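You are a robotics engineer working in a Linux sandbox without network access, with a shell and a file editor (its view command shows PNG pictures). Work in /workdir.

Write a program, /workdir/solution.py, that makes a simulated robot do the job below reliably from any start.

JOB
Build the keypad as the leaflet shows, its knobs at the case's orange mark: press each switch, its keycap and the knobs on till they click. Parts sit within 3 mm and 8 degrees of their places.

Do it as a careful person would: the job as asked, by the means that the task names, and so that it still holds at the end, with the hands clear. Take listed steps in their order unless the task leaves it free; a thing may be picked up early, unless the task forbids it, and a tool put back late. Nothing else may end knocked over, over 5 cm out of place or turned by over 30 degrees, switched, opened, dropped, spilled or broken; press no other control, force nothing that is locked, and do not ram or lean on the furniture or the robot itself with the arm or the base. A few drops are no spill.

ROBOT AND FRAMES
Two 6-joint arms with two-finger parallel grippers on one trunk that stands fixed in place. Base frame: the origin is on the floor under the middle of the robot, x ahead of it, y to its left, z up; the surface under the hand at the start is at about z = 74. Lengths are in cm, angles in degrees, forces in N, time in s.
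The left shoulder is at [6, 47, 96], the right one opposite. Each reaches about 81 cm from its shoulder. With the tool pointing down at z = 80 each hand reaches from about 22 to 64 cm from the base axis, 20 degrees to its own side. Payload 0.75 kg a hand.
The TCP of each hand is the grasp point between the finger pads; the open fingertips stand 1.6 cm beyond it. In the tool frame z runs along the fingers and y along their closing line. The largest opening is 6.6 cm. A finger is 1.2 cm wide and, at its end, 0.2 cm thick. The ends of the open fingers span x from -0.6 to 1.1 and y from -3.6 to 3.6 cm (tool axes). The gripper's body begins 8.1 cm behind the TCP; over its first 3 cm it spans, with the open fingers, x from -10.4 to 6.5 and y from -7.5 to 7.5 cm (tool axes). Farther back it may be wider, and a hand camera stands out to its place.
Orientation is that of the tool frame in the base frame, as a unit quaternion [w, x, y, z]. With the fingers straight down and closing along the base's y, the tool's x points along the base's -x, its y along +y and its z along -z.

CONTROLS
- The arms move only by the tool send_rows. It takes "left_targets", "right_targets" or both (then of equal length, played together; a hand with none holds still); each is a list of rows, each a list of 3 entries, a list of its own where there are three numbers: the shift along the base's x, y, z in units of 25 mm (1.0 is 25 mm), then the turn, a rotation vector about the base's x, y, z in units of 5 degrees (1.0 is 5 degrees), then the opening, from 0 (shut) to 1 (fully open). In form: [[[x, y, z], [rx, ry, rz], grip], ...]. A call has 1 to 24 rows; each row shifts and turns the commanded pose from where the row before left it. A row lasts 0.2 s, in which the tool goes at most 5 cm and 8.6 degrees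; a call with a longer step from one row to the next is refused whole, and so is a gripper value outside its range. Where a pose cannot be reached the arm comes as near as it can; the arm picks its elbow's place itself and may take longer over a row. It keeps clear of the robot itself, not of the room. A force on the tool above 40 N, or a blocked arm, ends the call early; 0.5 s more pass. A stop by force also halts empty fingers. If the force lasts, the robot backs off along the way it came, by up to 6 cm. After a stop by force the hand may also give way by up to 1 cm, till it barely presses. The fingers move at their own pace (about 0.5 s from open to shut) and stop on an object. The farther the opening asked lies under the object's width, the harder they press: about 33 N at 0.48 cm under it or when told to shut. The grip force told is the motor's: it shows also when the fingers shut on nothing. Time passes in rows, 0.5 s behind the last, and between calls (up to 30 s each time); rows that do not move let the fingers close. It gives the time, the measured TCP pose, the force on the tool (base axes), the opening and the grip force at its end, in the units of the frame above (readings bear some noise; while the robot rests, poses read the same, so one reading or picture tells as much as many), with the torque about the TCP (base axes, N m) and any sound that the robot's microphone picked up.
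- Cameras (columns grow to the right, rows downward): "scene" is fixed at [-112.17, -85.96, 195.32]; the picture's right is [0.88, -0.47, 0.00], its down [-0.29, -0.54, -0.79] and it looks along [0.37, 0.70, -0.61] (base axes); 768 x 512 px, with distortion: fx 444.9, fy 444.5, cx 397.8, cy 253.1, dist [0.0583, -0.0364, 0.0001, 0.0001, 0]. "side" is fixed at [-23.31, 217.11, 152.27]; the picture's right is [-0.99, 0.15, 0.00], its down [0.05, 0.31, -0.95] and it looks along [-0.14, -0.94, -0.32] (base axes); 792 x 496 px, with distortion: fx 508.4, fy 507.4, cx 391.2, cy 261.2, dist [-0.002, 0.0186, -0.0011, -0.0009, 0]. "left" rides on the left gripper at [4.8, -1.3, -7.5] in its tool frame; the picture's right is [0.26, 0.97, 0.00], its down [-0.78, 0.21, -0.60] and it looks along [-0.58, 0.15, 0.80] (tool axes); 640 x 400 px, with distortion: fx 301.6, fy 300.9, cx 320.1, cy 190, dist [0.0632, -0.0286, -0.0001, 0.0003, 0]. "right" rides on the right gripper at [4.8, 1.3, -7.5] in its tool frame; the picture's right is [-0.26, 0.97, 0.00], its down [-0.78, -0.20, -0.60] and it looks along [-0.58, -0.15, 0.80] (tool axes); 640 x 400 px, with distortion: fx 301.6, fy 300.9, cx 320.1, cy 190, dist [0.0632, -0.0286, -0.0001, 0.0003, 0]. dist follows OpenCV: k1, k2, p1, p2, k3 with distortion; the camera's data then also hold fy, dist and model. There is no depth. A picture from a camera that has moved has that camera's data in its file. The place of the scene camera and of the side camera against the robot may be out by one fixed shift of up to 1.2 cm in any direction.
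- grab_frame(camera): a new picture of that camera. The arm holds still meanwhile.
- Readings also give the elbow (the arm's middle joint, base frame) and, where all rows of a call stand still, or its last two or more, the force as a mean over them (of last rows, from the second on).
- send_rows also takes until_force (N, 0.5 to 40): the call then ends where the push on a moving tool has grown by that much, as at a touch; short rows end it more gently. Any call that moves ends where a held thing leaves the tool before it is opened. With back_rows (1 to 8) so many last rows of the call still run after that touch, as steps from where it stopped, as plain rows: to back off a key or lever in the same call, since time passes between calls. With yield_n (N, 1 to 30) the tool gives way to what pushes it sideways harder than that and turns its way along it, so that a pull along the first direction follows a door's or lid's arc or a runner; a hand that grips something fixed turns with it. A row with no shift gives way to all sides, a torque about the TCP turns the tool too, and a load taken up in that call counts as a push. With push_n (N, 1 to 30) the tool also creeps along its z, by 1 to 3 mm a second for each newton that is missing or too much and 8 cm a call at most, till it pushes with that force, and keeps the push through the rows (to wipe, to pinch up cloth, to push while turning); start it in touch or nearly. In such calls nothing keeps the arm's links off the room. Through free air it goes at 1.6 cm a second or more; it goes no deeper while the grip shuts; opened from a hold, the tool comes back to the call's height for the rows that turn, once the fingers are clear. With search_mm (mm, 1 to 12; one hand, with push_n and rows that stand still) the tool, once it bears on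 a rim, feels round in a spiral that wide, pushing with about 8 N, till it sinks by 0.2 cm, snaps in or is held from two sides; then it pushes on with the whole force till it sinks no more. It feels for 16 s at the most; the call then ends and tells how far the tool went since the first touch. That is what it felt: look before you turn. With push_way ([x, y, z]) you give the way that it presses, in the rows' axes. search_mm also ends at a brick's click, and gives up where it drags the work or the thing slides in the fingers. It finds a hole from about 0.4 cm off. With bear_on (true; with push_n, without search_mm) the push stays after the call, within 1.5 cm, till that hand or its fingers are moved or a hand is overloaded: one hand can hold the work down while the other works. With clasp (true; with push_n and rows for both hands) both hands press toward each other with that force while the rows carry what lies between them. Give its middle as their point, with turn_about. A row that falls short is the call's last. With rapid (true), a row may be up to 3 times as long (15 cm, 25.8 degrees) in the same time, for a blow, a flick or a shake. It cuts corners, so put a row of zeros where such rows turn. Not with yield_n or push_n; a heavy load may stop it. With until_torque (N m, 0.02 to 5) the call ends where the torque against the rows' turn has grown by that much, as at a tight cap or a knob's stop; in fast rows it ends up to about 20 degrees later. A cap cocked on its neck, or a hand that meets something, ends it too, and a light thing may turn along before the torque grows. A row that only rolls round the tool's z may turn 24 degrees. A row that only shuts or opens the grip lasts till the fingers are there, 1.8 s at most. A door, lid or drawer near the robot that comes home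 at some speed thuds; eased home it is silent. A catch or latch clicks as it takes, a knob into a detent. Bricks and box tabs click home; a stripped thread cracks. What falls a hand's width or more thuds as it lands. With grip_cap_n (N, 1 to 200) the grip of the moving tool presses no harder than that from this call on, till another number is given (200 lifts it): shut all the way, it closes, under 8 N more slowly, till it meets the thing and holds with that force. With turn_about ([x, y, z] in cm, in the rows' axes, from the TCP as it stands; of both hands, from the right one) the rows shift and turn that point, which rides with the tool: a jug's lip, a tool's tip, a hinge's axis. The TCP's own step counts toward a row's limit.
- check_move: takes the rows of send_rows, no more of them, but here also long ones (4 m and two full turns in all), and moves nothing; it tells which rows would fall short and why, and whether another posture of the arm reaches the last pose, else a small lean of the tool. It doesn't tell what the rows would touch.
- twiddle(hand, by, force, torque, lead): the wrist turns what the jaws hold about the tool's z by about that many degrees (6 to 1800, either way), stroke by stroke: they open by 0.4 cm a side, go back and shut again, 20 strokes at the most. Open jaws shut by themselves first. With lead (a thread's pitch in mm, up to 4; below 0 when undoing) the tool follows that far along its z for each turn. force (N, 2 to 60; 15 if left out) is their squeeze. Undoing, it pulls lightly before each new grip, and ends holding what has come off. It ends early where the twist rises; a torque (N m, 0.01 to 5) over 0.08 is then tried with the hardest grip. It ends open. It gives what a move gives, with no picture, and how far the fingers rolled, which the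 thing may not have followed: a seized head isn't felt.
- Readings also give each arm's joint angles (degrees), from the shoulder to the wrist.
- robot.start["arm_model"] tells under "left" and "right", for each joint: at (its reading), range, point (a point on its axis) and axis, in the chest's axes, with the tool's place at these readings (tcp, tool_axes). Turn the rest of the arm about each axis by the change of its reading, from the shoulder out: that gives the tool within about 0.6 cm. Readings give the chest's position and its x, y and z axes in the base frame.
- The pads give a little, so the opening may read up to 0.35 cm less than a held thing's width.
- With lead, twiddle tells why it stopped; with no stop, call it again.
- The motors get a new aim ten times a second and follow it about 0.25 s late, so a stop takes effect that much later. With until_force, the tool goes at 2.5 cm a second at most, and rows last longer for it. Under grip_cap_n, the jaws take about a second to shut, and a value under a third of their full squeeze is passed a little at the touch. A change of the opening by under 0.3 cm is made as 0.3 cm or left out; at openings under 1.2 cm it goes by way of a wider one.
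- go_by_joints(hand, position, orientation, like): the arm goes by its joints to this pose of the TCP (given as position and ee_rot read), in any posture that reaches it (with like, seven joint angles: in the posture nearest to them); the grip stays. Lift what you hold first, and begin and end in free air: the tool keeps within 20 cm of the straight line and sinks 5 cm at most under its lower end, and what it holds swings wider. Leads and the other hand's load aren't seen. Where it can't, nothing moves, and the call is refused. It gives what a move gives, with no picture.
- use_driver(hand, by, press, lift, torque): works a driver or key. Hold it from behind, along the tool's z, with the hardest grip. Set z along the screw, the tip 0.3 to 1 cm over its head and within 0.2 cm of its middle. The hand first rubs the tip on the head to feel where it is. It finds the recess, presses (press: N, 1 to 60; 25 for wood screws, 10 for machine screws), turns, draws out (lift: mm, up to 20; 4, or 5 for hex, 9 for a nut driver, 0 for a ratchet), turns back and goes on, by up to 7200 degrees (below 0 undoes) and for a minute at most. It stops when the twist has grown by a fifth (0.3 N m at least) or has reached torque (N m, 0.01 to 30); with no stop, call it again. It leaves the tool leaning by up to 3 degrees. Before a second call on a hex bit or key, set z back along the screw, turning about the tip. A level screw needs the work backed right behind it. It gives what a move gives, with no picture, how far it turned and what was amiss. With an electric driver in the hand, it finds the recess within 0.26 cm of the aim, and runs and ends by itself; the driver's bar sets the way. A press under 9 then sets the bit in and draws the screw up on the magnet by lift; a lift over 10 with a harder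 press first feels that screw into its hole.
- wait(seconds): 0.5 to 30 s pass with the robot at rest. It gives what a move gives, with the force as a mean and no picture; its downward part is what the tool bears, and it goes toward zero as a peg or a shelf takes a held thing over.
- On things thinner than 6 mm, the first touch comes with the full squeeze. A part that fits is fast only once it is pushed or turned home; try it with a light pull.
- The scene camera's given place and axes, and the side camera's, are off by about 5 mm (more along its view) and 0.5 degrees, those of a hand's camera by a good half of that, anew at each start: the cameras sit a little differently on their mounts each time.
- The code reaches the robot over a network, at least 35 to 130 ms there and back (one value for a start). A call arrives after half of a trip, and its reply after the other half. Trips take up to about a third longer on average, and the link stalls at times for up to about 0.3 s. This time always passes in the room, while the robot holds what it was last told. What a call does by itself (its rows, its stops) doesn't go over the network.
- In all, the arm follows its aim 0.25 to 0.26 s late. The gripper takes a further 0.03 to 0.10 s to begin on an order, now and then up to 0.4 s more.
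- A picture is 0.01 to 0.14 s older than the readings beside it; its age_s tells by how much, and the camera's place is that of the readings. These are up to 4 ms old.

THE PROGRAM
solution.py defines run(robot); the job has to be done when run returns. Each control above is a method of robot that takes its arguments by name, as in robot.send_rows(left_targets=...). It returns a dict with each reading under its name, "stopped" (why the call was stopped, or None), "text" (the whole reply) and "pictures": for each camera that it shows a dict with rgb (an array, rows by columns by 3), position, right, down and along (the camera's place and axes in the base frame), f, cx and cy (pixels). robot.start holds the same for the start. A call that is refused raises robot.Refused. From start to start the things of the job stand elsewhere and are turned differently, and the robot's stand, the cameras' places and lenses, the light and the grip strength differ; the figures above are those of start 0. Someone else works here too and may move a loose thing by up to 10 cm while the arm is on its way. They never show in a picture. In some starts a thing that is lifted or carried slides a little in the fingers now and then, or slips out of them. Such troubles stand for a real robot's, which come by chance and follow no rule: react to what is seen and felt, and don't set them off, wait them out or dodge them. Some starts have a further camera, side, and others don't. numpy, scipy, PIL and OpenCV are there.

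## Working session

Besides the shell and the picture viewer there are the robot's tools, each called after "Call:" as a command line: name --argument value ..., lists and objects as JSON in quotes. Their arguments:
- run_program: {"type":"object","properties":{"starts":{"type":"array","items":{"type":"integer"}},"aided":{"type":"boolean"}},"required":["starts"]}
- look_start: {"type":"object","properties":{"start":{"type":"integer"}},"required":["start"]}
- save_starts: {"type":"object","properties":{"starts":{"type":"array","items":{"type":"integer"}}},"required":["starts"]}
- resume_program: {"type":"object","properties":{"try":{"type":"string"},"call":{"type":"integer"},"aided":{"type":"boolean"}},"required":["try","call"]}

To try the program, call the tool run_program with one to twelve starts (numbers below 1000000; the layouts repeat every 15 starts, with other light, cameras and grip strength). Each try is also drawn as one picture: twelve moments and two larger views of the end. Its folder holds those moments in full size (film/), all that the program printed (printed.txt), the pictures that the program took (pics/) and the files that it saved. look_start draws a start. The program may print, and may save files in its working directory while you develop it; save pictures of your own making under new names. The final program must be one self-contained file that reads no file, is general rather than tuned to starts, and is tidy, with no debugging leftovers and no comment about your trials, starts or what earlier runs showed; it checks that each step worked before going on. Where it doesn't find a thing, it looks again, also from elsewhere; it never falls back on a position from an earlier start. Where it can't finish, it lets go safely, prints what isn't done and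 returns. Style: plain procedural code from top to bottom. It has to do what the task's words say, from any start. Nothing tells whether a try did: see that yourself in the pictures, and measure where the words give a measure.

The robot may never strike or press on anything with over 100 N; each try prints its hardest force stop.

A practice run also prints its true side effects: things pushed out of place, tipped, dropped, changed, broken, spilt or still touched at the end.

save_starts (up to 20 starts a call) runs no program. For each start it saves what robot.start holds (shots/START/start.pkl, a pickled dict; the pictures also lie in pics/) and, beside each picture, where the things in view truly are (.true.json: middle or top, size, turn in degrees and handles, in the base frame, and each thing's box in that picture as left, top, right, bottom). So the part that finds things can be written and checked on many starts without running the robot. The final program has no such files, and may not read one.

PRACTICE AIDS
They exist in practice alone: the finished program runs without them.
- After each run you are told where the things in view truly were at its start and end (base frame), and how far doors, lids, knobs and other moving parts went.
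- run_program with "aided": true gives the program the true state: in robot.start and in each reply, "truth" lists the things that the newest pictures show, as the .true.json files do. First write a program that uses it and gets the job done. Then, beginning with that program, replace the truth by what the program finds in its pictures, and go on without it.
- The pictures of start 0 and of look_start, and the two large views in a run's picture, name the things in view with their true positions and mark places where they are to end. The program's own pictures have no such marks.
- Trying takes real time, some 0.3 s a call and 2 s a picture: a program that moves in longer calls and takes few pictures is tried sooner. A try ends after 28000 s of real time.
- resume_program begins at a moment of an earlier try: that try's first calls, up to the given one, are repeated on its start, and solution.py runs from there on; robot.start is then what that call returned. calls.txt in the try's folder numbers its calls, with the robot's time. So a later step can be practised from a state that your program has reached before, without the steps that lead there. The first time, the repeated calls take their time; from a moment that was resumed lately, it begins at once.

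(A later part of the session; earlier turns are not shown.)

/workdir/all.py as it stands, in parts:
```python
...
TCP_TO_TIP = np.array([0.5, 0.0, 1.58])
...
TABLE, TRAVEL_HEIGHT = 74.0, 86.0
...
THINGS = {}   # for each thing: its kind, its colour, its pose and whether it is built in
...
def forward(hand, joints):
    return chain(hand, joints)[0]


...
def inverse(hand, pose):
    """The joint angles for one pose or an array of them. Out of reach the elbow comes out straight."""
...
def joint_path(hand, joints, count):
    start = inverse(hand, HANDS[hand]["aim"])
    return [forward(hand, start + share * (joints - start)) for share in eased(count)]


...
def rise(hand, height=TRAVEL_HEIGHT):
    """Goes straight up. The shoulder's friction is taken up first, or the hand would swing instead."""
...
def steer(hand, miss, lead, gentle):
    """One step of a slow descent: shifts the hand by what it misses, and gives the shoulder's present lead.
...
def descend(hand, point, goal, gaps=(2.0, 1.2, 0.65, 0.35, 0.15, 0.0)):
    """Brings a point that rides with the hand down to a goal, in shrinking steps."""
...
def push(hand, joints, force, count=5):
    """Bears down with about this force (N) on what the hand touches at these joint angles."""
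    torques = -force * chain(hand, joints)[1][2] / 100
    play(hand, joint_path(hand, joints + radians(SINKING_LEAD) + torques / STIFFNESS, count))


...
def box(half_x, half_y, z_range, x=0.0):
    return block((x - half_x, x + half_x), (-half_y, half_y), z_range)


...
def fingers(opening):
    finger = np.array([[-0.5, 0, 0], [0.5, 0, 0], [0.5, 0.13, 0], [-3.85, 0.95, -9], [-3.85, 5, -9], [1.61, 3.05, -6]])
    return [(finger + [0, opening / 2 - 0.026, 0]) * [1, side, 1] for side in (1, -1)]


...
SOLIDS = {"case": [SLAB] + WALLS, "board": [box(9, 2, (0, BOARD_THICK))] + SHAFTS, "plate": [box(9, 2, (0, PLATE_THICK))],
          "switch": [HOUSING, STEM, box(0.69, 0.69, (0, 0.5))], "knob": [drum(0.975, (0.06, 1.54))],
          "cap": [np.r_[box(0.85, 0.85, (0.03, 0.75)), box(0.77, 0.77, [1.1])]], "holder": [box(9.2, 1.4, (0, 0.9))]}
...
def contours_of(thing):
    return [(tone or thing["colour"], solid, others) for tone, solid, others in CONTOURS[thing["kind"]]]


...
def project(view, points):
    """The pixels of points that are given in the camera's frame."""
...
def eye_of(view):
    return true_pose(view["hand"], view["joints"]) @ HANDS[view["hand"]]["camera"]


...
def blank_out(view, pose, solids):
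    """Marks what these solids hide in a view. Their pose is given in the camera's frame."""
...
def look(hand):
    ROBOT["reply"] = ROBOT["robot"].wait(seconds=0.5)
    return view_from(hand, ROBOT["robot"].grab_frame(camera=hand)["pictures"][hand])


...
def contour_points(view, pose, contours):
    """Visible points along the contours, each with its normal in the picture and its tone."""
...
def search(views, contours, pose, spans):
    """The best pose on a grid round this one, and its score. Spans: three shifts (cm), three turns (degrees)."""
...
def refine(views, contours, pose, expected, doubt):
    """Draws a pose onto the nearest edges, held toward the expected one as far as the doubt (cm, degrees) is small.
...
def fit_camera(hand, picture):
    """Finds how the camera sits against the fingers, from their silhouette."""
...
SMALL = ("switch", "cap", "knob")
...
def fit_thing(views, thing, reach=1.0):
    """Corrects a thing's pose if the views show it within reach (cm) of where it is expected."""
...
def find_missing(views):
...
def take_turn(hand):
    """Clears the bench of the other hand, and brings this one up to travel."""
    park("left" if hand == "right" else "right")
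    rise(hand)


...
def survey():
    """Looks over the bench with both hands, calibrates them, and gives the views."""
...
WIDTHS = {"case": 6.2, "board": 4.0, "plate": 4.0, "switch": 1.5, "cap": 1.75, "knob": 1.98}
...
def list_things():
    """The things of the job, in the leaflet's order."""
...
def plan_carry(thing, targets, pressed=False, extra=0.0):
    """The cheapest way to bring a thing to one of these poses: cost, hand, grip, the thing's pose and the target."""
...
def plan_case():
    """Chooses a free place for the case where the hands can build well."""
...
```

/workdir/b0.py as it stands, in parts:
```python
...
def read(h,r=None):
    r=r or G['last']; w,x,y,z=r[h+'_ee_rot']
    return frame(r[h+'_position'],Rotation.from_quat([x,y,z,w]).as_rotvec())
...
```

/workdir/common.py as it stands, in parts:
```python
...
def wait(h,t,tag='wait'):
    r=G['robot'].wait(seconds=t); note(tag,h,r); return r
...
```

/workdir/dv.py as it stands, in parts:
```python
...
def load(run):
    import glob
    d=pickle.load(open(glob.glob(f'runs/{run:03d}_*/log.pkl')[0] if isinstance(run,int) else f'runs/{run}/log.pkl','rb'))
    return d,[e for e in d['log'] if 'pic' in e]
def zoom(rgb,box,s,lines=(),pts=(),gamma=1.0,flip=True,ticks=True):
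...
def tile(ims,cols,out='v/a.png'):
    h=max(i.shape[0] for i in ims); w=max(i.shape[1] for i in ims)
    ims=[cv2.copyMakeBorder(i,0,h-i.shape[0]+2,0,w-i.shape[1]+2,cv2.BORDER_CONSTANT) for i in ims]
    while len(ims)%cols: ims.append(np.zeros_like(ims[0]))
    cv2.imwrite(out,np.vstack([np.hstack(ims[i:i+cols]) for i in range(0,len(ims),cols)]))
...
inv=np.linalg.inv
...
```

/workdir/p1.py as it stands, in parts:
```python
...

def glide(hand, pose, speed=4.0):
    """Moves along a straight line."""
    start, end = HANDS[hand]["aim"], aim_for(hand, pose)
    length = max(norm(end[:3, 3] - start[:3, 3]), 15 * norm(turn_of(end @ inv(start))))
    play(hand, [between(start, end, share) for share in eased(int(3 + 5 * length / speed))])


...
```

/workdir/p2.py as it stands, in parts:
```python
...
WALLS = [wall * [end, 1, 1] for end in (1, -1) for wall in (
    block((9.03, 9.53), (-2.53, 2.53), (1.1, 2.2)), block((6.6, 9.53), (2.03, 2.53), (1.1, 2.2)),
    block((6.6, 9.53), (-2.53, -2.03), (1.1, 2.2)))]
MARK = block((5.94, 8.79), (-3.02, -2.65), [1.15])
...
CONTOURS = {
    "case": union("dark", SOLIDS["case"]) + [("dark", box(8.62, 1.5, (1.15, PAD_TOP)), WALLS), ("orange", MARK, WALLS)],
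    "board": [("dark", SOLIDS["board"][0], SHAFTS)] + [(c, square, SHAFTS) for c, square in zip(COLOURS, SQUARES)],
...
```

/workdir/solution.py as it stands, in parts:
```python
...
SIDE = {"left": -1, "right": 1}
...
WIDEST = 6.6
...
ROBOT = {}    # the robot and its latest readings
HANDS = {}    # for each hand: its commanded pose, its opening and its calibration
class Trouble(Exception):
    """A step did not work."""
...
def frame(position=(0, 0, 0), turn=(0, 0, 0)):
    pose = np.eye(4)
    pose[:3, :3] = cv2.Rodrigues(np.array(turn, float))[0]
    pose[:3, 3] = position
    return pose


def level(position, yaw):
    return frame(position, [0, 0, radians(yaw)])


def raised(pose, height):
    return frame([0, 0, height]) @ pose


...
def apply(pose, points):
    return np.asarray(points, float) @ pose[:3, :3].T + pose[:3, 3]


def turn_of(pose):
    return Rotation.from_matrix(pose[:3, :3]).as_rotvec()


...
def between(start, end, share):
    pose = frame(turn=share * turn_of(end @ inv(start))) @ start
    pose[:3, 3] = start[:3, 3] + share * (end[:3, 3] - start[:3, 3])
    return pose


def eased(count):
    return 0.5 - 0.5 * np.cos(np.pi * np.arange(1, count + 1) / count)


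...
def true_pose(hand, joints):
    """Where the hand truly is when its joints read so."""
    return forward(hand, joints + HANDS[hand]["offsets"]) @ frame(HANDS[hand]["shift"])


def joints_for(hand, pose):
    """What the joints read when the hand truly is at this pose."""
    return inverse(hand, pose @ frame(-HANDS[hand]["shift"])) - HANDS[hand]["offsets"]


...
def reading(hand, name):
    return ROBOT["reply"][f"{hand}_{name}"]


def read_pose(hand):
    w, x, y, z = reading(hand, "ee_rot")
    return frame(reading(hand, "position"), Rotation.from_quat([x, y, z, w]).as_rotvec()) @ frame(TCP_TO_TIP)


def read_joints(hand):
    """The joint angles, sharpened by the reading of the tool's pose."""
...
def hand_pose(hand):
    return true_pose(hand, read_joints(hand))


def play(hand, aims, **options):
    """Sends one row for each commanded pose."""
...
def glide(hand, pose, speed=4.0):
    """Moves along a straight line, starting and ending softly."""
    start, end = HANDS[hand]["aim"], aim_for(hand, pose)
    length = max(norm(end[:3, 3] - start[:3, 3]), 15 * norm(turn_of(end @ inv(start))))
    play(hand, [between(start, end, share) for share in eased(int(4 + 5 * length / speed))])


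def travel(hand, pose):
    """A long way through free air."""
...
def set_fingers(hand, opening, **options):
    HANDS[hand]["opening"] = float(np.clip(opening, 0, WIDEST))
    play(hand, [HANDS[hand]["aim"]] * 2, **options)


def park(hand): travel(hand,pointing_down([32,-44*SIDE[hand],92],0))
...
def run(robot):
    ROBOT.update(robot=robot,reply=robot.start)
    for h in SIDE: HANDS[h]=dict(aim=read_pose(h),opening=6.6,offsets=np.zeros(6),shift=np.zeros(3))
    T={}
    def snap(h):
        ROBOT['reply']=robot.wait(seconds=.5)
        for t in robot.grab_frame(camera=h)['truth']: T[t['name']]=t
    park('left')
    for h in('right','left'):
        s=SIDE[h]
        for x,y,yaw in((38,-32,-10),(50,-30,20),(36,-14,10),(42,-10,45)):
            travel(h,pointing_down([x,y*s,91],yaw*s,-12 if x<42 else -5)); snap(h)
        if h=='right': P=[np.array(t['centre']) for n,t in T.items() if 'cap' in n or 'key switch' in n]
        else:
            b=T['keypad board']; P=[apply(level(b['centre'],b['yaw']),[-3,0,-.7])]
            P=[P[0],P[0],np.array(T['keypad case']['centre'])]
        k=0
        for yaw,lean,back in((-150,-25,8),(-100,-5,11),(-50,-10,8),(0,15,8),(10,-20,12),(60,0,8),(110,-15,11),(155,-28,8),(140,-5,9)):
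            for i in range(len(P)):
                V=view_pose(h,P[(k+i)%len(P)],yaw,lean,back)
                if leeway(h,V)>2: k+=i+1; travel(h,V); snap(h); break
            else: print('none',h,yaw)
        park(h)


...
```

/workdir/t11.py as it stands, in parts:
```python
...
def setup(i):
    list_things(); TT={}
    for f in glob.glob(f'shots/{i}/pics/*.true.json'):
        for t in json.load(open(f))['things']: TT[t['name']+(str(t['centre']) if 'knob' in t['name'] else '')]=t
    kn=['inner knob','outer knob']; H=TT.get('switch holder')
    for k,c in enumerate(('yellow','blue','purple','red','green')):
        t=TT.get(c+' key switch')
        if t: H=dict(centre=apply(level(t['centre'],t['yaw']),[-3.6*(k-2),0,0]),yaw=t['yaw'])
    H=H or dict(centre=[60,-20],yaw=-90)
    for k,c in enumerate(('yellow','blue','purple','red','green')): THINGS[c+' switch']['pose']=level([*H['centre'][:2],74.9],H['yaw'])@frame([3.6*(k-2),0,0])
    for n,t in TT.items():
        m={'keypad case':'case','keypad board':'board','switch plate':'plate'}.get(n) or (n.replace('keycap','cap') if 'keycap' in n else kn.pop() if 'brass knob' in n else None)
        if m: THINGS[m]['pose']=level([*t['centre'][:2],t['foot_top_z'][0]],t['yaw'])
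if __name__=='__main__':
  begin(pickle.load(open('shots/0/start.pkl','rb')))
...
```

```bash
cd /workdir && cat > p6.py <<'EOF'
# ---------------------------------------------------------------- picking and placing

def above(pose):
    return raised(pose, max(TRAVEL_HEIGHT - pose[2, 3], 8.5))


def come_over(hand, thing, spot, held=None):
    """Brings the hand over a pose that is given in a thing's frame, and finds the thing from there."""
    travel(hand, above(thing["pose"] @ spot))
    glide(hand, raised(thing["pose"] @ spot, 5))
    view = look(hand)
    if held:
        fit_held(view, held)
        blank_out(view, inv(HANDS[hand]["camera"]), HANDS[hand]["load"])
    if not fit_thing([view], thing):
        raise Trouble(f"the {thing['name']} isn't where it was")


def fit_held(view, thing):
    """Measures how a thing sits in the fingers."""
    state, hand_at = HANDS[view["hand"]], true_pose(view["hand"], view["joints"])
    contours, expected = contours_of(thing), hand_at @ inv(state["grip"])
    pose, _ = search([view], contours, expected, [0.5, 0.1, 0.1, 0, 0, 0])
    doubt = [0.5, 0.05, 0.06, 1, 1, 1] if thing["kind"] in SMALL else [0.5, 0.1, 0.15, 2, 2, 1]
    pose, support = refine([view], contours, pose, expected, doubt)
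    note("held", thing["name"], n=len(support), sup=support.mean(), d=np.r_[(inv(expected) @ pose)[:3, 3], degrees(turn_of(inv(expected) @ pose))], show=(view, contours, pose))
    state["grip"] = inv(pose) @ hand_at
    state["load"] = [apply(inv(state["grip"]), solid) for solid in SOLIDS[thing["kind"]]]


def pick(hand, thing, grip, taken_as):
    state, width = HANDS[hand], WIDTHS[thing["kind"]]
    spot = inv(thing["pose"]) @ taken_as @ grip
    take_turn(hand)
    state["opening"] = WIDEST
    come_over(hand, thing, spot)
    state["opening"] = min(width + 1.0, WIDEST)
    goal = thing["pose"] @ spot
    glide(hand, raised(goal, 3.2))
    descend(hand, np.zeros(3), goal[:3, 3])
    set_fingers(hand, 0)
    note("grip", thing["name"], width=reading(hand, "gripper_width"), lean=degrees(np.arcsin(-grip[2, 0])))
    if abs(reading(hand, "gripper_width") - width + 0.1) > 0.35:
        raise Trouble(f"the fingers missed the {thing['name']}")
    state["grip"] = frame((grip @ inv(goal) @ hand_pose(hand) - grip)[:3, 3] * [1, 0, 1]) @ grip
    fit_held(look(hand), thing)
    rise(hand)


def let_go(hand):
    set_fingers(hand, reading(hand, "gripper_width") + 1.0)
    HANDS[hand].update(grip=None, load=[])
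    rise(hand)


def put_down(hand, thing, target):
    grip = HANDS[hand]["grip"]
    travel(hand, above(target @ grip))
    glide(hand, raised(target @ grip, 3.2))
    fit_held(look(hand), thing)
    descend(hand, inv(grip)[:3, 3], target[:3, 3], (1.5, 0.5, -0.2))
    thing["pose"] = target
    let_go(hand)


def fit_in(hand, thing):
    state, case = HANDS[hand], THINGS["case"]
    come_over(hand, case, thing["seat"] @ state["grip"], thing)
    seat, point = case["pose"] @ thing["seat"], inv(state["grip"])[:3, 3]
    glide(hand, raised(seat @ state["grip"], 3.6))
    entry = {"board": 0.7, "plate": 0.55, "switch": 0.5, "cap": 0.45, "knob": 1.0}[thing["kind"]]
    lead = descend(hand, point, seat[:3, 3] + [0, 0, entry])
    where = lambda: apply(inv(seat) @ hand_pose(hand), point)
    for _ in range(int(entry / 0.3) + 2):
        lead = steer(hand, (seat[:3, 3] - apply(hand_pose(hand), point)) * [1, 1, 0] - [0, 0, 0.3], lead, True)
        note("sink", at=where(), lead=lead, f=reading(hand, "ft_force"))
    look(hand)
    if thing["kind"] in SMALL:
        for force in (5, 10, 15, 20, 25, 30):
            push(hand, read_joints(hand), force)
            note("push", force, at=where(), f=reading(hand, "ft_force"), text=sound())
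            if "click" in ROBOT["reply"]["text"]:
                break
        push(hand, read_joints(hand), 0)
        look(hand)
    thing["built"] = True
    let_go(hand)
    set_fingers(hand, WIDEST)
    fit_thing([look(hand)], case)
    note("truth", thing["name"])


def run(robot):
    ROBOT.update(robot=robot, reply=robot.start)
    for hand in SIDE:
        HANDS[hand] = {"aim": read_pose(hand), "opening": WIDEST, "grip": None, "load": [],
                       "offsets": np.zeros(6), "shift": np.zeros(3), "base": np.zeros(3)}
        fit_camera(hand, robot.start["pictures"][hand])
    list_things()
    find_missing(survey())
    note("found", [name for name, thing in THINGS.items() if thing["pose"] is None])
    case = THINGS["case"]
    _, hand, grip, taken_as, target = plan_case()
    pick(hand, case, grip, taken_as)
    put_down(hand, case, target)
    for name in ("board", "plate", "red switch", "yellow switch", "red cap", "yellow cap", "inner knob"):
        thing = THINGS[name]
        note("begin", name)
        _, hand, grip, taken_as, _ = plan_carry(thing, (case["pose"] @ thing["seat"])[None], thing["kind"] in SMALL)
        pick(hand, thing, grip, taken_as)
        fit_in(hand, thing)
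EOF
cat > dev.py <<'EOF'


import pickle, time, copy, sys
np.set_printoptions(precision=2,suppress=True,linewidth=200)
LOG=[]; NOTES=[]
def sound(): return ' '.join(l for l in ROBOT['reply']['text'].split('\n') if any(k in l.lower() for k in('sound','click','thud','microph')))
def note(*a,**k):
    if 'show' in k:
        v,c,p=k['show']; S=inv(eye_of(v))@p; k['show']=(v['lens'],project(v,apply(S,contour_points(v,S,c)[0])))
    NOTES.append(dict(a=a,k=k,n=len(LOG),t=ROBOT['reply'].get('time_s'),state=copy.deepcopy((HANDS,THINGS))))
class Spy:
    def __init__(s,r): s.r=r; s.start=r.start; s.Refused=r.Refused
    def __getattr__(s,name):
        def f(**kw):
            r=getattr(s.r,name)(**kw); g=sys._getframe(1); tag=[]
            while g and len(tag)<7: tag.append(g.f_code.co_name); g=g.f_back
            LOG.append(dict(name=name,kw=kw,r=r,tag=tag,cmd={h:HANDS[h]['aim'].copy() for h in HANDS})); return r
        return f
_run=run
def run(robot):
    try: _run(Spy(robot))
    finally: pickle.dump(dict(log=LOG,start=robot.start,notes=NOTES),open('log.pkl','wb'))
EOF
cat > nt.py <<'EOF'
# python nt.py RUN [regex] [from] [to] : print notes
import sys,re,numpy as np,lg
np.set_printoptions(precision=2,suppress=True,linewidth=200)
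def fm(v):
    if isinstance(v,(float,np.floating)): return '%.2f'%v
    if isinstance(v,(list,tuple,np.ndarray)): return '['+' '.join(fm(x) for x in v)+']'
    return str(v)
TN=lambda n:{'case':'keypad case','board':'keypad board','plate':'switch plate'}.get(n) or ('brass knob' if 'knob' in n else n.replace(' switch',' key switch').replace(' cap',' keycap'))
def rel(d,n,name):
    c=None;ts=[]
    for e in d['log'][:n]:
        tr=e['r'].get('truth') or []
        c=next((t for t in tr if t['name']=='keypad case'),c); ts=[t for t in tr if t['name']==TN(name)] or ts
    if not c: return ''
    o='case '+fm(c['centre'][:2])+' %d '%c['yaw']
    for t in ts:
        z=(complex(*t['centre'][:2])-complex(*c['centre'][:2]))*np.exp(-1j*np.radians(c['yaw'])); o+=fm([z.real,z.imag,*t['foot_top_z']])+' yaw %d tilt %d '%((t['yaw']-c['yaw']+180)%360-180,t['tilt'])
    return o
def line(d,i):
    x=d['notes'][i]; s='#%d c%d '%(i,x['n'])+' '.join(map(fm,x['a']))+' '+' '.join(k+'='+fm(v) for k,v in x['k'].items() if k!='show' and fm(v))
    return s+(rel(d,x['n'],x['a'][1]) if x['a'][0]=='truth' else '')
if __name__=='__main__':
    d,P=lg.load(sys.argv[1]); A=sys.argv[2:]+[None]*3
    for i in range(len(d['notes']))[int(A[1] or 0):int(A[2]) if A[2] else None]:
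        s=line(d,i)
        if re.search(A[0] or '',s): print(s)
EOF
cat > sh.py <<'EOF'
# python sh.py RUN "[note ids]" box cols : overlays
import sys,lg,cv2
from dv import zoom,tile
d,P=lg.load(sys.argv[1]); box=eval(sys.argv[3]) if len(sys.argv)>3 else (0,0,640,400); cols=int(sys.argv[4]) if len(sys.argv)>4 else 3; ims=[]
W=int(sys.argv[5]) if len(sys.argv)>5 else 1400
for i in eval(sys.argv[2]):
    x=d['notes'][int(i)]
    if i!=int(i): pic,u=[p for p in P if p['i']>=x['n']][0]['pic'],[]
    else: pic,u=x['k'].get('show') or ([p for p in P if p['i']<x['n']][-1]['pic'],[])
    im=zoom(pic['rgb'],box,W/cols/(box[2]-box[0]),pts=[(u,(0,255,0))] if len(u) else [],gamma=.75,ticks=False); cv2.putText(im,'%g '%i+' '.join(map(str,x['a'][:2])),(4,16),0,.5,(0,255,255)); ims.append(im)
tile(ims,cols)
EOF
echo 'cat p[0-9].py dev.py > solution.py' > mk; sh mk
```

```text
(no output)
```

Call:
run_program --starts '[14]' --aided true

```text
start 14: the program crashed; ended at 156 s after 100 calls; force stops 0; side effects: pad case is still touched; picture: runs/016_start14/film.png
truly, at the start (base frame, cm): keypad case middle [50.3, 6.9, 75.1], turned -4.0 degrees; keypad board middle [49.5, 37.2, 76.7], turned -101.0 degrees; switch plate middle [57.4, 35.6, 76.0], turned -101.0 degrees; red key switch middle [58.7, -23.5, 75.6], turned -80.0 degrees; yellow key switch middle [56.9, -12.8, 75.6], turned -80.0 degrees; green key switch middle [59.3, -27.0, 75.6], turned -80.0 degrees; blue key switch middle [57.5, -16.4, 75.6], turned -80.0 degrees; purple key switch middle [58.1, -19.9, 75.6], turned -80.0 degrees; red keycap middle [43.3, -2.7, 74.5], turned -167.0 degrees; yellow keycap middle [43.8, -24.5, 74.5], turned 1.0 degrees; green keycap middle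 [52.7, -3.8, 74.5], turned 38.0 degrees; blue keycap middle [62.2, -35.4, 74.5], turned 27.0 degrees; purple keycap middle [50.2, -18.7, 74.5], turned 77.0 degrees; brass knob middle [49.5, -13.9, 74.8], turned 172.0 degrees; brass knob middle [40.9, -9.1, 74.8], turned 175.0 degrees; switch holder middle [58.1, -19.9, 74.4], turned -80.0 degrees
truly, at the end (base frame, cm): keypad case middle [50.3, 6.9, 75.1], turned -4.0 degrees; keypad board middle [49.5, 37.2, 76.7], turned -101.0 degrees; switch plate middle [57.4, 35.6, 76.0], turned -101.0 degrees; red key switch middle [58.7, -23.5, 75.6], turned -80.0 degrees; yellow key switch middle [56.9, -12.8, 75.6], turned -80.0 degrees; green key switch middle [59.3, -27.0, 75.6], turned -80.0 degrees; blue key switch middle [57.5, -16.4, 75.6], turned -80.0 degrees; purple key switch middle [58.1, -19.9, 75.6], turned -80.0 degrees; red keycap middle [43.3, -2.7, 74.5], turned -167.0 degrees; yellow keycap middle [43.8, -24.5, 74.5], turned 1.0 degrees; green keycap middle [52.7, -3.8, 74.5], turned 38.0 degrees; blue keycap middle [62.2, -35.4, 74.5], turned 27.0 degrees; purple keycap middle [50.2, -18.7, 74.5], turned 77.0 degrees; brass knob middle [49.5, -13.9, 74.8], turned 172.0 degrees; brass knob middle [40.9, -9.1, 74.8], turned 175.0 degrees; leaflet middle [73.3, -4.1, 87.3], turned -92.0 degrees
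Traceback (most recent call last):
  File "solution.py", line 1004, in run
    try: _run(Spy(robot))
         ~~~~^^^^^^^^^^^^
  File "solution.py", line 976, in run
    pick(hand, case, grip, taken_as)
    ~~~~^^^^^^^^^^^^^^^^^^^^^^^^^^^^
  File "solution.py", line 916, in pick
    raise Trouble(f"the fingers missed the {thing['name']}")
<run_path>.Trouble: the fingers missed the case
```

```bash
cd /workdir; wc -l p?.py; python nt.py 016 | cut -c1-110 | tail -12; python sh.py 016 "[-3]" "(0,0,640,400)" 2; python - <<'EOF'
import lg
d,P=lg.load('016')
for e in d['log'][-8:]: r=e['r']; print(e['tag'][1],r['left_position'],r['left_ft_force'],r['left_gripper_width'],r['left_gripper_force'],r['time_s'])
EOF
```

```text
  277 p1.py
  228 p2.py
  119 p3.py
  172 p4.py
   76 p5.py
  111 p6.py
  983 total
#8 c86 fit blue cap True n=76 sup=1.00 moved=[0.03 -0.02 -0.00] yaw=27.76
#9 c86 fit purple cap True n=230 sup=0.97 moved=[-0.00 -0.01 0.00] yaw=-14.37
#10 c86 fit inner knob True n=288 sup=0.99 moved=[-0.03 -0.04 0.00] yaw=-0.01
#11 c86 fit outer knob True n=288 sup=0.99 moved=[0.00 -0.02 0.00] yaw=-0.01
#12 c86 ends plate scores=[0.41 0.99] top=0.44
#13 c86 fit plate True n=1690 sup=0.99 moved=[-0.01 -0.03 -0.01] yaw=-0.02
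#14 c86 ends case scores=[0.85 0.00] top=0.20
#15 c86 fit case True n=960 sup=0.98 moved=[0.01 0.05 0.03] yaw=-1.05
#16 c86 found [] 
#17 c92 fit case True n=139 sup=0.98 moved=[0.51 -0.01 0.08] yaw=-0.03
#18 c99 descend left miss=[-0.12 0.24 -1.01] lead=-0.49
#19 c100 grip case width=3.00 lean=-9.00
glide [49.75, 6.32, 79.74] [-16.0, 15.2, 3.3] 6.59 0.0 144.0
steer [50.28, 5.9, 78.65] [-16.3, 16.2, 2.9] 6.59 0.0 145.8
steer [50.33, 5.83, 78.23] [-3.3, 4.8, 3.8] 6.59 0.1 147.6
steer [50.24, 5.89, 77.77] [-1.0, 0.4, 3.0] 6.59 0.1 149.4
steer [50.23, 5.93, 77.44] [-2.8, 3.0, 3.5] 6.59 0.0 151.2
steer [50.2, 5.97, 77.12] [-6.6, 6.9, 3.3] 6.59 0.0 153.1
steer [50.21, 5.98, 76.97] [-8.1, 7.2, 4.4] 6.59 0.1 154.9
set_fingers [50.27, 6.14, 76.86] [-18.7, 20.4, 3.5] 3.0 22.9 156.1
```

View /workdir/v/a.png

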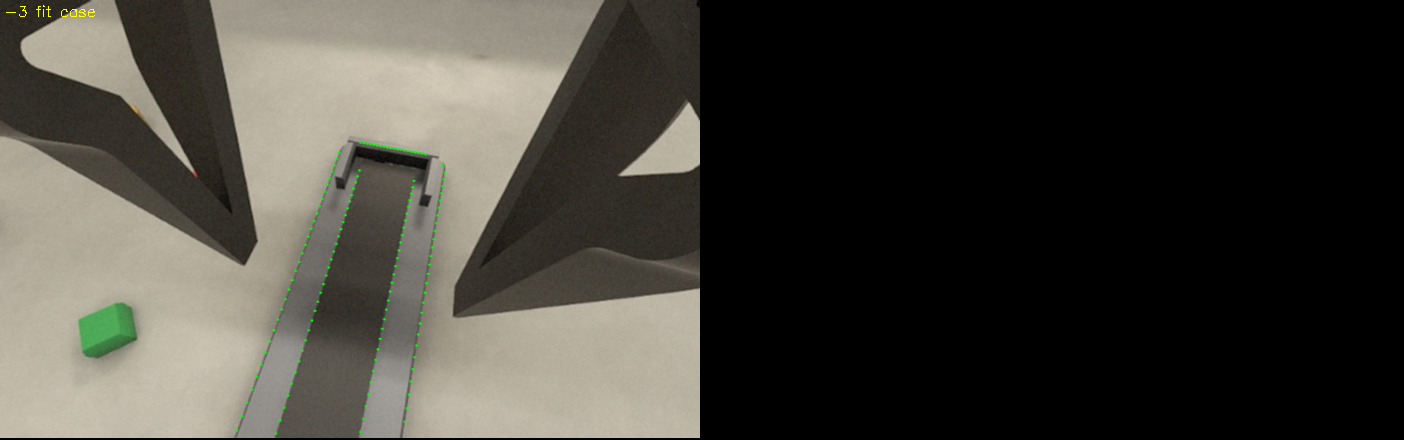

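```bash
cd /workdir && cat > jl.py <<'EOF'
from off import *
from nt import fm
d,P=lg.load(sys.argv[1]); h=sys.argv[2]; a,b=int(sys.argv[3]),int(sys.argv[4])
HANDS.update([x for x in d['notes'] if x['n']<=b][-1]['state'][0])
for i in range(a,min(b,len(d['log']))):
    e=d['log'][i]
    if 'left_position' not in e['r']: continue
    ROBOT['reply']=e['r']; q=read_joints(h); u=inverse(h,e['cmd'][h])
    print(i+1,e['tag'][1][:6],fm(hand_pose(h)[:3,3]),'q',fm(degrees(q[:3])),'lead',fm(degrees(u-q)),'F',reading(h,'ft_force'),reading(h,'gripper_width'),e['r']['stopped'] or '')
EOF
python jl.py 016 left 86 100; python - <<'EOF'
import lg
d,P=lg.load('016'); print(d['log'][-2]['r']['text'])
EOF
```

```text
87 travel [31.86 43.71 92.79] q [-5.77 -1.83 116.02] lead [-0.69 0.82 0.09 1.07 -0.97 -1.26] F [1.9, 0.0, 0.1] 6.59 
88 travel [50.35 8.15 87.34] q [-44.09 59.94 35.48] lead [0.02 -1.35 3.07 -0.16 -4.01 -0.04] F [-17.9, 17.2, -2.4] 6.59 
89 travel [50.02 6.76 86.66] q [-45.29 62.03 32.86] lead [-0.11 -1.34 2.95 -0.03 -3.94 -0.03] F [-17.0, 18.2, -1.4] 6.59 
90 glide [50.03 6.60 80.36] q [-45.42 65.36 38.69] lead [0.02 -0.70 2.36 -0.03 -3.72 -0.11] F [4.5, -3.9, 4.3] 6.59 
91 come_o [50.00 6.61 80.18] q [-45.44 65.51 38.72] lead [0.03 -0.86 2.33 -0.04 -3.66 -0.10] F [-9.8, 11.6, 1.8] 6.59 
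93 glide [50.17 6.65 78.26] q [-45.28 67.81 37.96] lead [0.32 -0.56 1.36 -0.30 -3.38 0.36] F [-16.0, 15.2, 3.3] 6.59 
94 steer [50.71 6.22 77.17] q [-45.21 70.61 34.57] lead [0.23 -0.66 1.66 -0.32 -3.38 0.29] F [-16.3, 16.2, 2.9] 6.59 
95 steer [50.77 6.14 76.75] q [-45.21 70.92 34.81] lead [0.22 -0.59 1.98 -0.26 -3.43 0.15] F [-3.3, 4.8, 3.8] 6.59 
96 steer [50.68 6.20 76.29] q [-45.19 71.07 35.40] lead [0.22 -0.60 2.13 -0.12 -3.64 0.04] F [-1.0, 0.4, 3.0] 6.59 
97 steer [50.67 6.24 75.96] q [-45.17 71.39 35.41] lead [0.24 -0.58 1.99 -0.12 -3.64 0.05] F [-2.8, 3.0, 3.5] 6.59 
98 steer [50.64 6.28 75.64] q [-45.16 71.71 35.39] lead [0.22 -0.57 1.73 -0.10 -3.56 0.05] F [-6.6, 6.9, 3.3] 6.59 
99 steer [50.64 6.30 75.49] q [-45.13 71.86 35.39] lead [0.21 -0.40 1.38 -0.09 -3.41 0.06] F [-8.1, 7.2, 4.4] 6.59 
100 set_fi [50.70 6.47 75.38] q [-45.03 72.11 35.07] lead [0.11 -0.66 1.69 -0.21 -3.81 -0.07] F [-18.7, 20.4, 3.5] 3.0 
time_s: 154.9
left_position: [50.21, 5.98, 76.97]
left_ee_rot: [-0.001, 0.995, -0.038, 0.087]
left_ft_force: [-8.1, 7.2, 4.4]
left_torque: [0.28, 0.18, 0.03]
left_gripper_width: 6.59
left_gripper_force: 0.1
left_joint angles: [45.1, 60.6, 0.0, 46.6, -7.6, 65.6, -136.6]
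left_elbow: [26.5, 26.41, 105.5]
right_position: [33.16, -43.35, 93.89]
right_ee_rot: [0.005, 0.017, 0.999, 0.026]
right_ft_force: [3.9, 0.5, -1.4]
right_torque: [0.04, -0.12, -0.06]
right_gripper_width: 6.59
right_gripper_force: 0.1
right_joint angles: [5.5, -11.4, 0.0, 126.5, 3.3, 64.1, 6.0]
right_elbow: [5.9, -47.01, 126.59]
left joints allow a turn about the tool's z of: [30.0, -310.0]
chest position: [-0.0, -0.01, 96.01]
chest axes: [[1.0, 0.0, 0.0], [0.0, 1.0, 0.0], [0.0, 0.0, 1.0]]
```

```bash
cd /workdir && sed -i "s/HANDS.update(\[x for x in d\['notes'\] if x\['n'\]<=b\]\[-1\]/HANDS.update((d['notes'][:1]+[x for x in d['notes'] if x['n']<=b])[-1]/" jl.py; python jl.py 016 left 0 46 | grep -v travel | cut -c1-110; python - <<'EOF'
import lg,re
d,P=lg.load('016')
for i,e in enumerate(d['log']):
    for l in e['r']['text'].split('\n'):
        if not re.match('time_s|left[_ ]|right[_ ]|chest',l) and e['name']!='grab_frame': print(i+1,l[:250])
EOF
```

```text
3 overvi [41.87 25.94 97.08] q [-18.23 17.79 88.95] lead [0.60 -0.80 0.63 -1.64 -0.64 1.43] F [11.1, -3.6, 2.0
6 overvi [47.66 26.06 98.14] q [-16.24 41.28 52.11] lead [-0.04 1.39 -1.51 0.00 0.75 0.49] F [-16.6, 3.6, -4.2
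9 overvi [36.96 20.04 95.10] q [-37.93 32.83 68.66] lead [-0.38 -1.15 0.47 0.71 -0.63 -0.02] F [11.7, -9.0, 0.
12 overvi [41.59 18.24 92.93] q [-42.17 39.72 61.00] lead [-0.54 -0.07 0.81 1.25 -1.92 -0.49] F [0.8, 1.2, 1.4
15 overvi [41.54 10.37 97.70] q [-55.99 48.47 39.86] lead [-0.26 -1.10 2.62 0.98 -2.99 -1.03] F [-10.9, 17.8, 
18 overvi [47.63 10.30 95.92] q [-49.08 42.17 53.51] lead [0.32 -3.17 3.24 0.11 -4.16 -0.37] F [12.1, -15.1, 2
21 overvi [47.81 36.10 94.77] q [-20.41 14.34 97.20] lead [0.39 -1.74 2.07 -0.29 -3.57 -0.02] F [11.6, -5.5, 0
24 survey [51.82 41.52 86.50] q [-8.68 35.81 79.67] lead [0.33 -0.07 1.19 -0.61 -3.02 0.12] F [-11.7, 0.7, -0.
27 survey [50.06 42.84 87.41] q [-12.62 35.17 80.23] lead [-0.41 -1.90 1.61 1.18 -2.76 -1.29] F [11.5, -2.3, -
30 survey [49.69 45.39 85.62] q [-1.57 35.32 82.28] lead [-0.52 0.40 0.85 1.31 -2.35 -1.47] F [-2.4, -1.1, 2.9
33 survey [45.86 38.08 83.48] q [-11.91 25.12 104.63] lead [-0.75 -0.29 -0.27 2.28 -0.84 -2.89] F [12.9, -1.8,
36 survey [50.70 34.30 88.85] q [-13.63 53.08 47.87] lead [-0.36 1.09 -1.28 0.80 0.33 -0.40] F [-19.2, 4.6, -3
39 survey [50.13 37.96 84.33] q [-8.74 40.42 76.80] lead [0.06 -0.55 -0.88 -0.02 0.09 -0.28] F [16.4, -2.2, -3
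42 survey [44.51 -2.84 86.29] q [-47.70 65.37 29.01] lead [0.33 0.74 -1.22 -1.50 -0.22 0.73] F [-9.5, 11.8, 0.
46 overvi [31.87 43.66 92.61] q [-5.79 -1.16 115.79] lead [-0.67 0.15 0.32 1.19 -1.19 -1.16] F [9.0, -0.4, 0.0
```

```bash
cd /workdir && cat > t14.py <<'EOF'
from off import *
from nt import fm
d,P=lg.load('016'); HANDS.update(d['notes'][0]['state'][0])
for h in SIDE:
    ROBOT['reply']=d['start']; q0=read_joints(h); A0=read_pose(h); D=[]
    for e in d['log']:
        if e['name']=='wait': ROBOT['reply']=e['r']; D.append((read_joints(h),e['cmd'][h]))
    def leads(o):
        C0=forward(h,q0+o)@frame(-TCP_TO_TIP); out=[]
        for q,A in D:
            C=A@inv(A0)@C0; C[:3,3]=C0[:3,3]+((A-A0)@frame(-TCP_TO_TIP))[:3,3]; out.append(degrees(inverse(h,C@frame(TCP_TO_TIP))-q-o))
        return np.unique(np.round(out,1),axis=0) if 0 else np.array(out)
    o=HANDS[h]['offsets']; print(h,degrees(o),HANDS[h]['base'],leads(0*o).std(0),leads(o).std(0))
    s=least_squares(lambda o:((leads(o)-[0,-1.2,-.3,0,0,0])/[.15,1.2,.6,.25,.25,.25]).ravel(),o); print('  ',degrees(s.x),leads(s.x).std(0),(forward(h,q0+s.x)-A0)[:3,3])
EOF
python t14.py
```

```text
left [-0.03 -0.17 -0.02 -0.98  2.14  0.01] [ 0.5   0.05 -0.05] [0.41 1.   1.09 0.84 1.18 0.82] [0.73 1.89 2.98 1.91 3.43 1.66]
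   [-0.17 -0.97  0.03 -0.01 -0.32 19.94] [0.08 0.7  0.39 0.12 0.25 0.2 ] [-0.09  0.08  0.79]
right [ 0.45 -0.06  0.1  -2.48  0.22 -0.14] [-0.5  -0.05 -0.05] [0.29 0.88 0.78 0.64 0.85 0.48] [1.   1.46 2.09 2.19 2.28 1.85]
   [ 0.   -0.9  -0.19  0.04  0.02 31.3 ] [0.1  0.7  0.31 0.09 0.28 0.27] [0.05 0.26 0.68]
```

```bash
cd /workdir && cat > ed.py <<'EOF'
def rep(f,*pairs):
    s=open('/workdir/'+f).read()
    for a,b in zip(pairs[::2],pairs[1::2]):
        assert s.count(a)>=1,(f,a); s=s.replace(a,b)
    open('/workdir/'+f,'w').write(s)
def fn(f,name,new):
    import re
    s=open('/workdir/'+f).read(); a=s.index('def '+name+'('); m=re.search(r'\n\n\n',s[a:]); b=a+m.end() if m else len(s)
    open('/workdir/'+f,'w').write(s[:a]+(new.strip('\n')+('\n\n\n' if m else '\n') if new else '')+s[b:])
EOF
python - <<'EOF'
from ed import *
rep('p1.py','def glide(','''def take_command(hand):
    """Commands the pose where the hand is, so that the commanded pose is known exactly."""
    aim = raised(read_pose(hand), 1)
    x, y, z, w = Rotation.from_matrix(aim[:3, :3]).as_quat()
    ROBOT["reply"] = ROBOT["robot"].go_by_joints(hand=hand, position=apply(aim, -TCP_TO_TIP).tolist(),
                                                 orientation=[w, x, y, z], like=list(reading(hand, "joint angles")))
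    HANDS[hand]["aim"] = aim


def glide(''')
rep('p2.py','MARK = ','POCKET = box(9.03, 2.03, [2.1])\nMARK = ','''("orange", MARK, WALLS)],''','''
                                             ("dark", POCKET, [box(6.8, 3, [2.1])]), ("orange", MARK, WALLS)],''')
rep('p6.py','''    list_things()
''','''    for hand in SIDE:
        take_command(hand)
    list_things()
''','''    come_over(hand, case, thing["seat"] @ state["grip"], thing)
''','''    aside = 0 if thing["kind"] in SMALL else 5 * SIDE[hand]
    come_over(hand, case, thing["seat"] @ state["grip"] @ frame([0, aside, 0]), thing)
    if aside:
        rise(hand)
        travel(hand, above(case["pose"] @ thing["seat"] @ state["grip"]))
''')
EOF
sh mk
```

```text
(no output)
```

Call:
run_program --starts '[14]' --aided true

```text
start 14: the program crashed; ended at 167 s after 105 calls; force stops 1, the hardest at 40 N; side effects: pad case is still touched; pad case does not stay where it was left; picture: runs/017_start14/film.png
truly, at the start (base frame, cm): keypad case middle [50.3, 6.9, 75.1], turned -4.0 degrees; keypad board middle [49.5, 37.2, 76.7], turned -101.0 degrees; switch plate middle [57.4, 35.6, 76.0], turned -101.0 degrees; red key switch middle [58.7, -23.5, 75.6], turned -80.0 degrees; yellow key switch middle [56.9, -12.8, 75.6], turned -80.0 degrees; green key switch middle [59.3, -27.0, 75.6], turned -80.0 degrees; blue key switch middle [57.5, -16.4, 75.6], turned -80.0 degrees; purple key switch middle [58.1, -19.9, 75.6], turned -80.0 degrees; red keycap middle [43.3, -2.7, 74.5], turned -167.0 degrees; yellow keycap middle [43.8, -24.5, 74.5], turned 1.0 degrees; green keycap middle [52.7, -3.8, 74.5], turned 38.0 degrees; blue keycap middle [62.2, -35.4, 74.5], turned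 27.0 degrees; purple keycap middle [50.2, -18.7, 74.5], turned 77.0 degrees; brass knob middle [49.5, -13.9, 74.8], turned 172.0 degrees; brass knob middle [40.9, -9.1, 74.8], turned 175.0 degrees; switch holder middle [58.1, -19.9, 74.4], turned -80.0 degrees
truly, at the end (base frame, cm): keypad case middle [48.9, 8.2, 76.6], turned -4.0 degrees; keypad board middle [49.5, 37.2, 76.7], turned -101.0 degrees; switch plate middle [57.4, 35.6, 76.0], turned -101.0 degrees; red key switch middle [58.7, -23.5, 75.6], turned -80.0 degrees; yellow key switch middle [56.9, -12.8, 75.6], turned -80.0 degrees; green key switch middle [59.3, -27.0, 75.6], turned -80.0 degrees; blue key switch middle [57.5, -16.4, 75.6], turned -80.0 degrees; purple key switch middle [58.1, -19.9, 75.6], turned -80.0 degrees; red keycap middle [43.3, -2.7, 74.5], turned -167.0 degrees; yellow keycap middle [43.8, -24.5, 74.5], turned 1.0 degrees; green keycap middle [52.7, -3.8, 74.5], turned 38.0 degrees; blue keycap middle [62.2, -35.4, 74.5], turned 27.0 degrees; purple keycap middle [50.2, -18.7, 74.5], turned 77.0 degrees; brass knob middle [49.5, -13.9, 74.8], turned 172.0 degrees; brass knob middle [40.9, -9.1, 74.8], turned 175.0 degrees; leaflet middle [73.3, -4.1, 87.3], turned -92.0 degrees
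Traceback (most recent call last):
  File "solution.py", line 1021, in run
    try: _run(Spy(robot))
         ~~~~^^^^^^^^^^^^
  File "solution.py", line 993, in run
    pick(hand, case, grip, taken_as)
    ~~~~^^^^^^^^^^^^^^^^^^^^^^^^^^^^
  File "solution.py", line 930, in pick
    rise(hand)
    ~~~~^^^^^^
  File "solution.py", line 244, in rise
    play(hand, aims + [raised(aims[-1], way * share ** 1.5) for share in eased(int(4 + way))])
    ~~~~^^^^^^^^^^^^^^^^^^^^^^^^^^^^^^^^^^^^^^^^^^^^^^^^^^^^^^^^^^^^^^^^^^^^^^^^^^^^^^^^^^^^^^
  File "solution.py", line 195, in play
    raise Trouble(f"the {hand} hand was stopped")
<run_path>.Trouble: the left hand was stopped
```

```bash
cd /workdir; python nt.py 017 "" 15; python jl.py 017 left 90 106; python - <<'EOF'
import lg
d,P=lg.load('017'); print(d['log'][-1]['r']['text'][:500])
EOF
```

```text
#15 c88 fit case True n=1192 sup=0.96 moved=[-0.06 -0.04 0.01] yaw=0.47
#16 c88 found [] 
#17 c94 fit case True n=172 sup=0.94 moved=[0.22 0.04 -0.01] yaw=-0.05
#18 c101 descend left miss=[0.08 -0.06 0.15] lead=-0.47
#19 c102 grip case width=6.16 lean=-9.00
#20 c104 held case n=162 sup=0.90 d=[0.01 -0.00 -0.08 0.21 -0.29 -0.20]
91 travel [50.08 6.55 85.57] q [-45.17 61.64 35.58] lead [-0.14 -1.03 0.19 0.09 -0.34 0.13] F [-16.9, 18.5, -2.4] 6.59 
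92 glide [50.02 6.42 79.42] q [-45.35 65.32 40.50] lead [0.05 -0.75 0.55 -0.04 -0.82 0.11] F [0.0, 0.1, 4.6] 6.59 
93 come_o [50.02 6.45 79.33] q [-45.34 65.39 40.53] lead [0.03 -0.82 0.52 -0.04 -0.78 0.11] F [-0.2, 1.0, 3.7] 6.59 
95 glide [50.16 6.30 77.57] q [-45.30 67.01 40.87] lead [0.11 -0.57 0.12 0.21 -0.21 -0.02] F [3.5, -3.5, 4.5] 6.59 
96 steer [50.17 6.56 76.37] q [-45.13 67.75 41.82] lead [0.15 -0.55 0.09 0.21 -0.34 -0.04] F [0.0, -1.0, 4.2] 6.59 
97 steer [50.17 6.56 75.67] q [-45.13 68.43 41.89] lead [0.04 -0.44 -0.14 0.19 -0.22 -0.04] F [1.5, -1.5, 3.4] 6.59 
98 steer [50.15 6.63 74.99] q [-45.13 69.09 41.93] lead [0.01 -0.54 -0.18 0.12 -0.23 0.04] F [-6.8, 6.2, 4.0] 6.59 
99 steer [49.99 6.62 74.58] q [-45.25 69.51 41.89] lead [-0.00 -0.56 -0.45 0.15 -0.25 0.08] F [-11.1, 13.1, 5.1] 6.59 
100 steer [50.04 6.63 74.31] q [-45.21 69.93 41.57] lead [0.18 -0.53 -0.73 0.10 -0.10 0.34] F [-13.7, 12.2, 3.6] 6.59 
101 steer [50.08 6.64 74.23] q [-45.17 70.05 41.51] lead [0.15 -0.42 -0.83 0.10 -0.11 0.32] F [-8.2, 9.2, 3.2] 6.59 
102 set_fi [50.09 6.60 74.22] q [-45.19 70.21 41.20] lead [0.17 -0.58 -0.52 0.10 -0.32 0.14] F [-1.2, 0.5, 7.6] 6.16 
103 pick [50.10 6.61 74.22] q [-45.19 70.21 41.19] lead [0.17 -0.58 -0.51 0.08 -0.31 0.22] F [-1.5, 0.6, 6.3] 6.16 
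105 rise [48.60 7.94 75.77] q [-45.20 70.06 37.98] lead [0.01 -8.53 -3.83 0.08 2.96 0.49] F [2.1, -2.2, -4.9] 6.16 stopped in row 16 (left hand): the force on the tool passed its limit at 40 N (the readings are from after the stop); the commanded pose is now the measured one
time_s: 166.5
left_position: [48.34, 7.53, 77.3]
left_ee_rot: [-0.032, 0.998, -0.041, 0.048]
left_ft_force: [2.1, -2.2, -4.9]
left_torque: [0.31, 0.22, 0.0]
left_gripper_width: 6.16
left_gripper_force: 23.2
left_joint angles: [45.2, 58.8, 0.0, 49.2, -6.8, 70.5, -137.3]
left_elbow: [26.32, 26.61, 106.39]
right_position: [33.06, -43.39, 93.38]
right_ee_rot: [-0.002, 0.015, 1.0, 0.018]
right_ft_force: [3.0, 1.5, 1.0]
right_torque: [-0.08, 0.3, 0.01]
right_gripper_width: 6.59
right_gripper_force: 0.
```

```bash
cd /workdir && cat > mkr.py <<'EOF'
# python mkr.py RUN CALL : solution.py that restores the state and runs exp.main
import sys,lg,pickle,glob
d,P=lg.load(sys.argv[1]); n=int(sys.argv[2]); H,T=[x for x in d['notes'] if x['n']<=n][-1]['state']
for h in H:
    H[h]['aim']=d['log'][n-1]['cmd'][h]
    for e in d['log'][:n]:
        if h+'_targets' in e['kw']: H[h]['opening']=e['kw'][h+'_targets'][-1][2]*6.6
src=''.join(open(f).read() for f in sorted(glob.glob('p[0-9].py')))+'\n'+open('exp.py').read()+f'''
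def run(robot):
    H,T=pickle.loads({pickle.dumps((H,T))!r})
    list_things(); HANDS.update(H); ROBOT.update(robot=robot,reply=robot.wait(seconds=.5))
    for k in THINGS: THINGS[k].update({{a:b for a,b in T[k].items() if a!='seat'}})
    note('resumed'); main()
'''+open('dev.py').read()
open('solution.py','w').write(src)
EOF
cat > exp.py <<'EOF'
def main():
    h='left'; q=read_joints(h)
    for l in(-2.4,-3.4,-4.4,-5.2,-6,-6.8,-7.6,-6,-5,-4,-3,-2.4):
        play(h,joint_path(h,q+radians([0,l,-.3+(l+2.4)*.18,0,0,0]),4))
    A=hand_pose(h); B=frame([-14,-4,0])@A; B[:3,:3]=level([0,0,0],-35)[:3,:3]@B[:3,:3]
    for k in range(6):
        play(h,[forward(h,joints_for(h,between(A,B,(k+s)/6))+radians([0,-2.8,0,0,0,0])) for s in eased(8)])
    look(h); push(h,read_joints(h),0); let_go(h); look(h); park(h)
    h='right'
    for e in(40,34,28,24,20,16):
        for q1,q2 in((48,e+30),(68,e),(77,e),(68,e),(60,e+16),(71,e+12),(77,e),(66,e)):
            try: play(h,joint_path(h,radians([0,q1,q2,0,150-q1-q2,0]),14 if q1==48 else 8)); note(q1,q2,reading(h,'ft_force'))
            except Trouble: note(q1,q2,'STOP',ROBOT['reply']['stopped'][:20],degrees(read_joints(h)),reading(h,'ft_force'))
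EOF
python mkr.py 017 103; sed -n 100,106p runs/017_start14/calls.txt | cut -c1-150
```

```text
100 158.5 s send_rows
101 160.3 s send_rows
102 161.5 s send_rows
103 162.6 s wait
104 162.7 s grab_frame
105 166.5 s send_rows
```

Call:
resume_program --try "017_start14" --call 103 --aided true

```text
start 14: the program crashed; ended at 171 s after 6 calls; force stops 1, the hardest at 40 N; side effects: pad case is still touched; picture: runs/018_start14/film.png
truly, at the start (base frame, cm): keypad case middle [50.3, 6.9, 75.1], turned -4.0 degrees; keypad board middle [49.5, 37.2, 76.7], turned -101.0 degrees; switch plate middle [57.4, 35.6, 76.0], turned -101.0 degrees; red key switch middle [58.7, -23.5, 75.6], turned -80.0 degrees; yellow key switch middle [56.9, -12.8, 75.6], turned -80.0 degrees; green key switch middle [59.3, -27.0, 75.6], turned -80.0 degrees; blue key switch middle [57.5, -16.4, 75.6], turned -80.0 degrees; purple key switch middle [58.1, -19.9, 75.6], turned -80.0 degrees; red keycap middle [43.3, -2.7, 74.5], turned -167.0 degrees; yellow keycap middle [43.8, -24.5, 74.5], turned 1.0 degrees; green keycap middle [52.7, -3.8, 74.5], turned 38.0 degrees; blue keycap middle [62.2, -35.4, 74.5], turned 27.0 degrees; purple keycap middle [50.2, -18.7, 74.5], turned 77.0 degrees; brass knob middle [49.5, -13.9, 74.8], turned 172.0 degrees; brass knob middle [40.9, -9.1, 74.8], turned 175.0 degrees; switch holder middle [58.1, -19.9, 74.4], turned -80.0 degrees
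truly, at the end (base frame, cm): keypad case middle [50.2, 7.0, 75.1], turned -4.0 degrees; keypad board middle [49.5, 37.2, 76.7], turned -101.0 degrees; switch plate middle [57.4, 35.6, 76.0], turned -101.0 degrees; red key switch middle [58.7, -23.5, 75.6], turned -80.0 degrees; yellow key switch middle [56.9, -12.8, 75.6], turned -80.0 degrees; green key switch middle [59.3, -27.0, 75.6], turned -80.0 degrees; blue key switch middle [57.5, -16.4, 75.6], turned -80.0 degrees; purple key switch middle [58.1, -19.9, 75.6], turned -80.0 degrees; red keycap middle [43.3, -2.7, 74.5], turned -167.0 degrees; yellow keycap middle [43.8, -24.5, 74.5], turned 1.0 degrees; green keycap middle [52.7, -3.8, 74.5], turned 38.0 degrees; blue keycap middle [62.2, -35.4, 74.5], turned 27.0 degrees; purple keycap middle [50.2, -18.7, 74.5], turned 77.0 degrees; brass knob middle [49.5, -13.9, 74.8], turned 172.0 degrees; brass knob middle [40.9, -9.1, 74.8], turned 175.0 degrees; leaflet middle [73.3, -4.1, 87.3], turned -92.0 degrees
Traceback (most recent call last):
  File "solution.py", line 1041, in run
    try: _run(Spy(robot))
         ~~~~^^^^^^^^^^^^
  File "solution.py", line 1020, in run
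    note('resumed'); main()
                     ~~~~^^
  File "solution.py", line 1005, in main
    play(h,joint_path(h,q+radians([0,l,-.3+(l+2.4)*.18,0,0,0]),4))
    ~~~~^^^^^^^^^^^^^^^^^^^^^^^^^^^^^^^^^^^^^^^^^^^^^^^^^^^^^^^^^^
  File "solution.py", line 195, in play
    raise Trouble(f"the {hand} hand was stopped")
<run_path>.Trouble: the left hand was stopped
```

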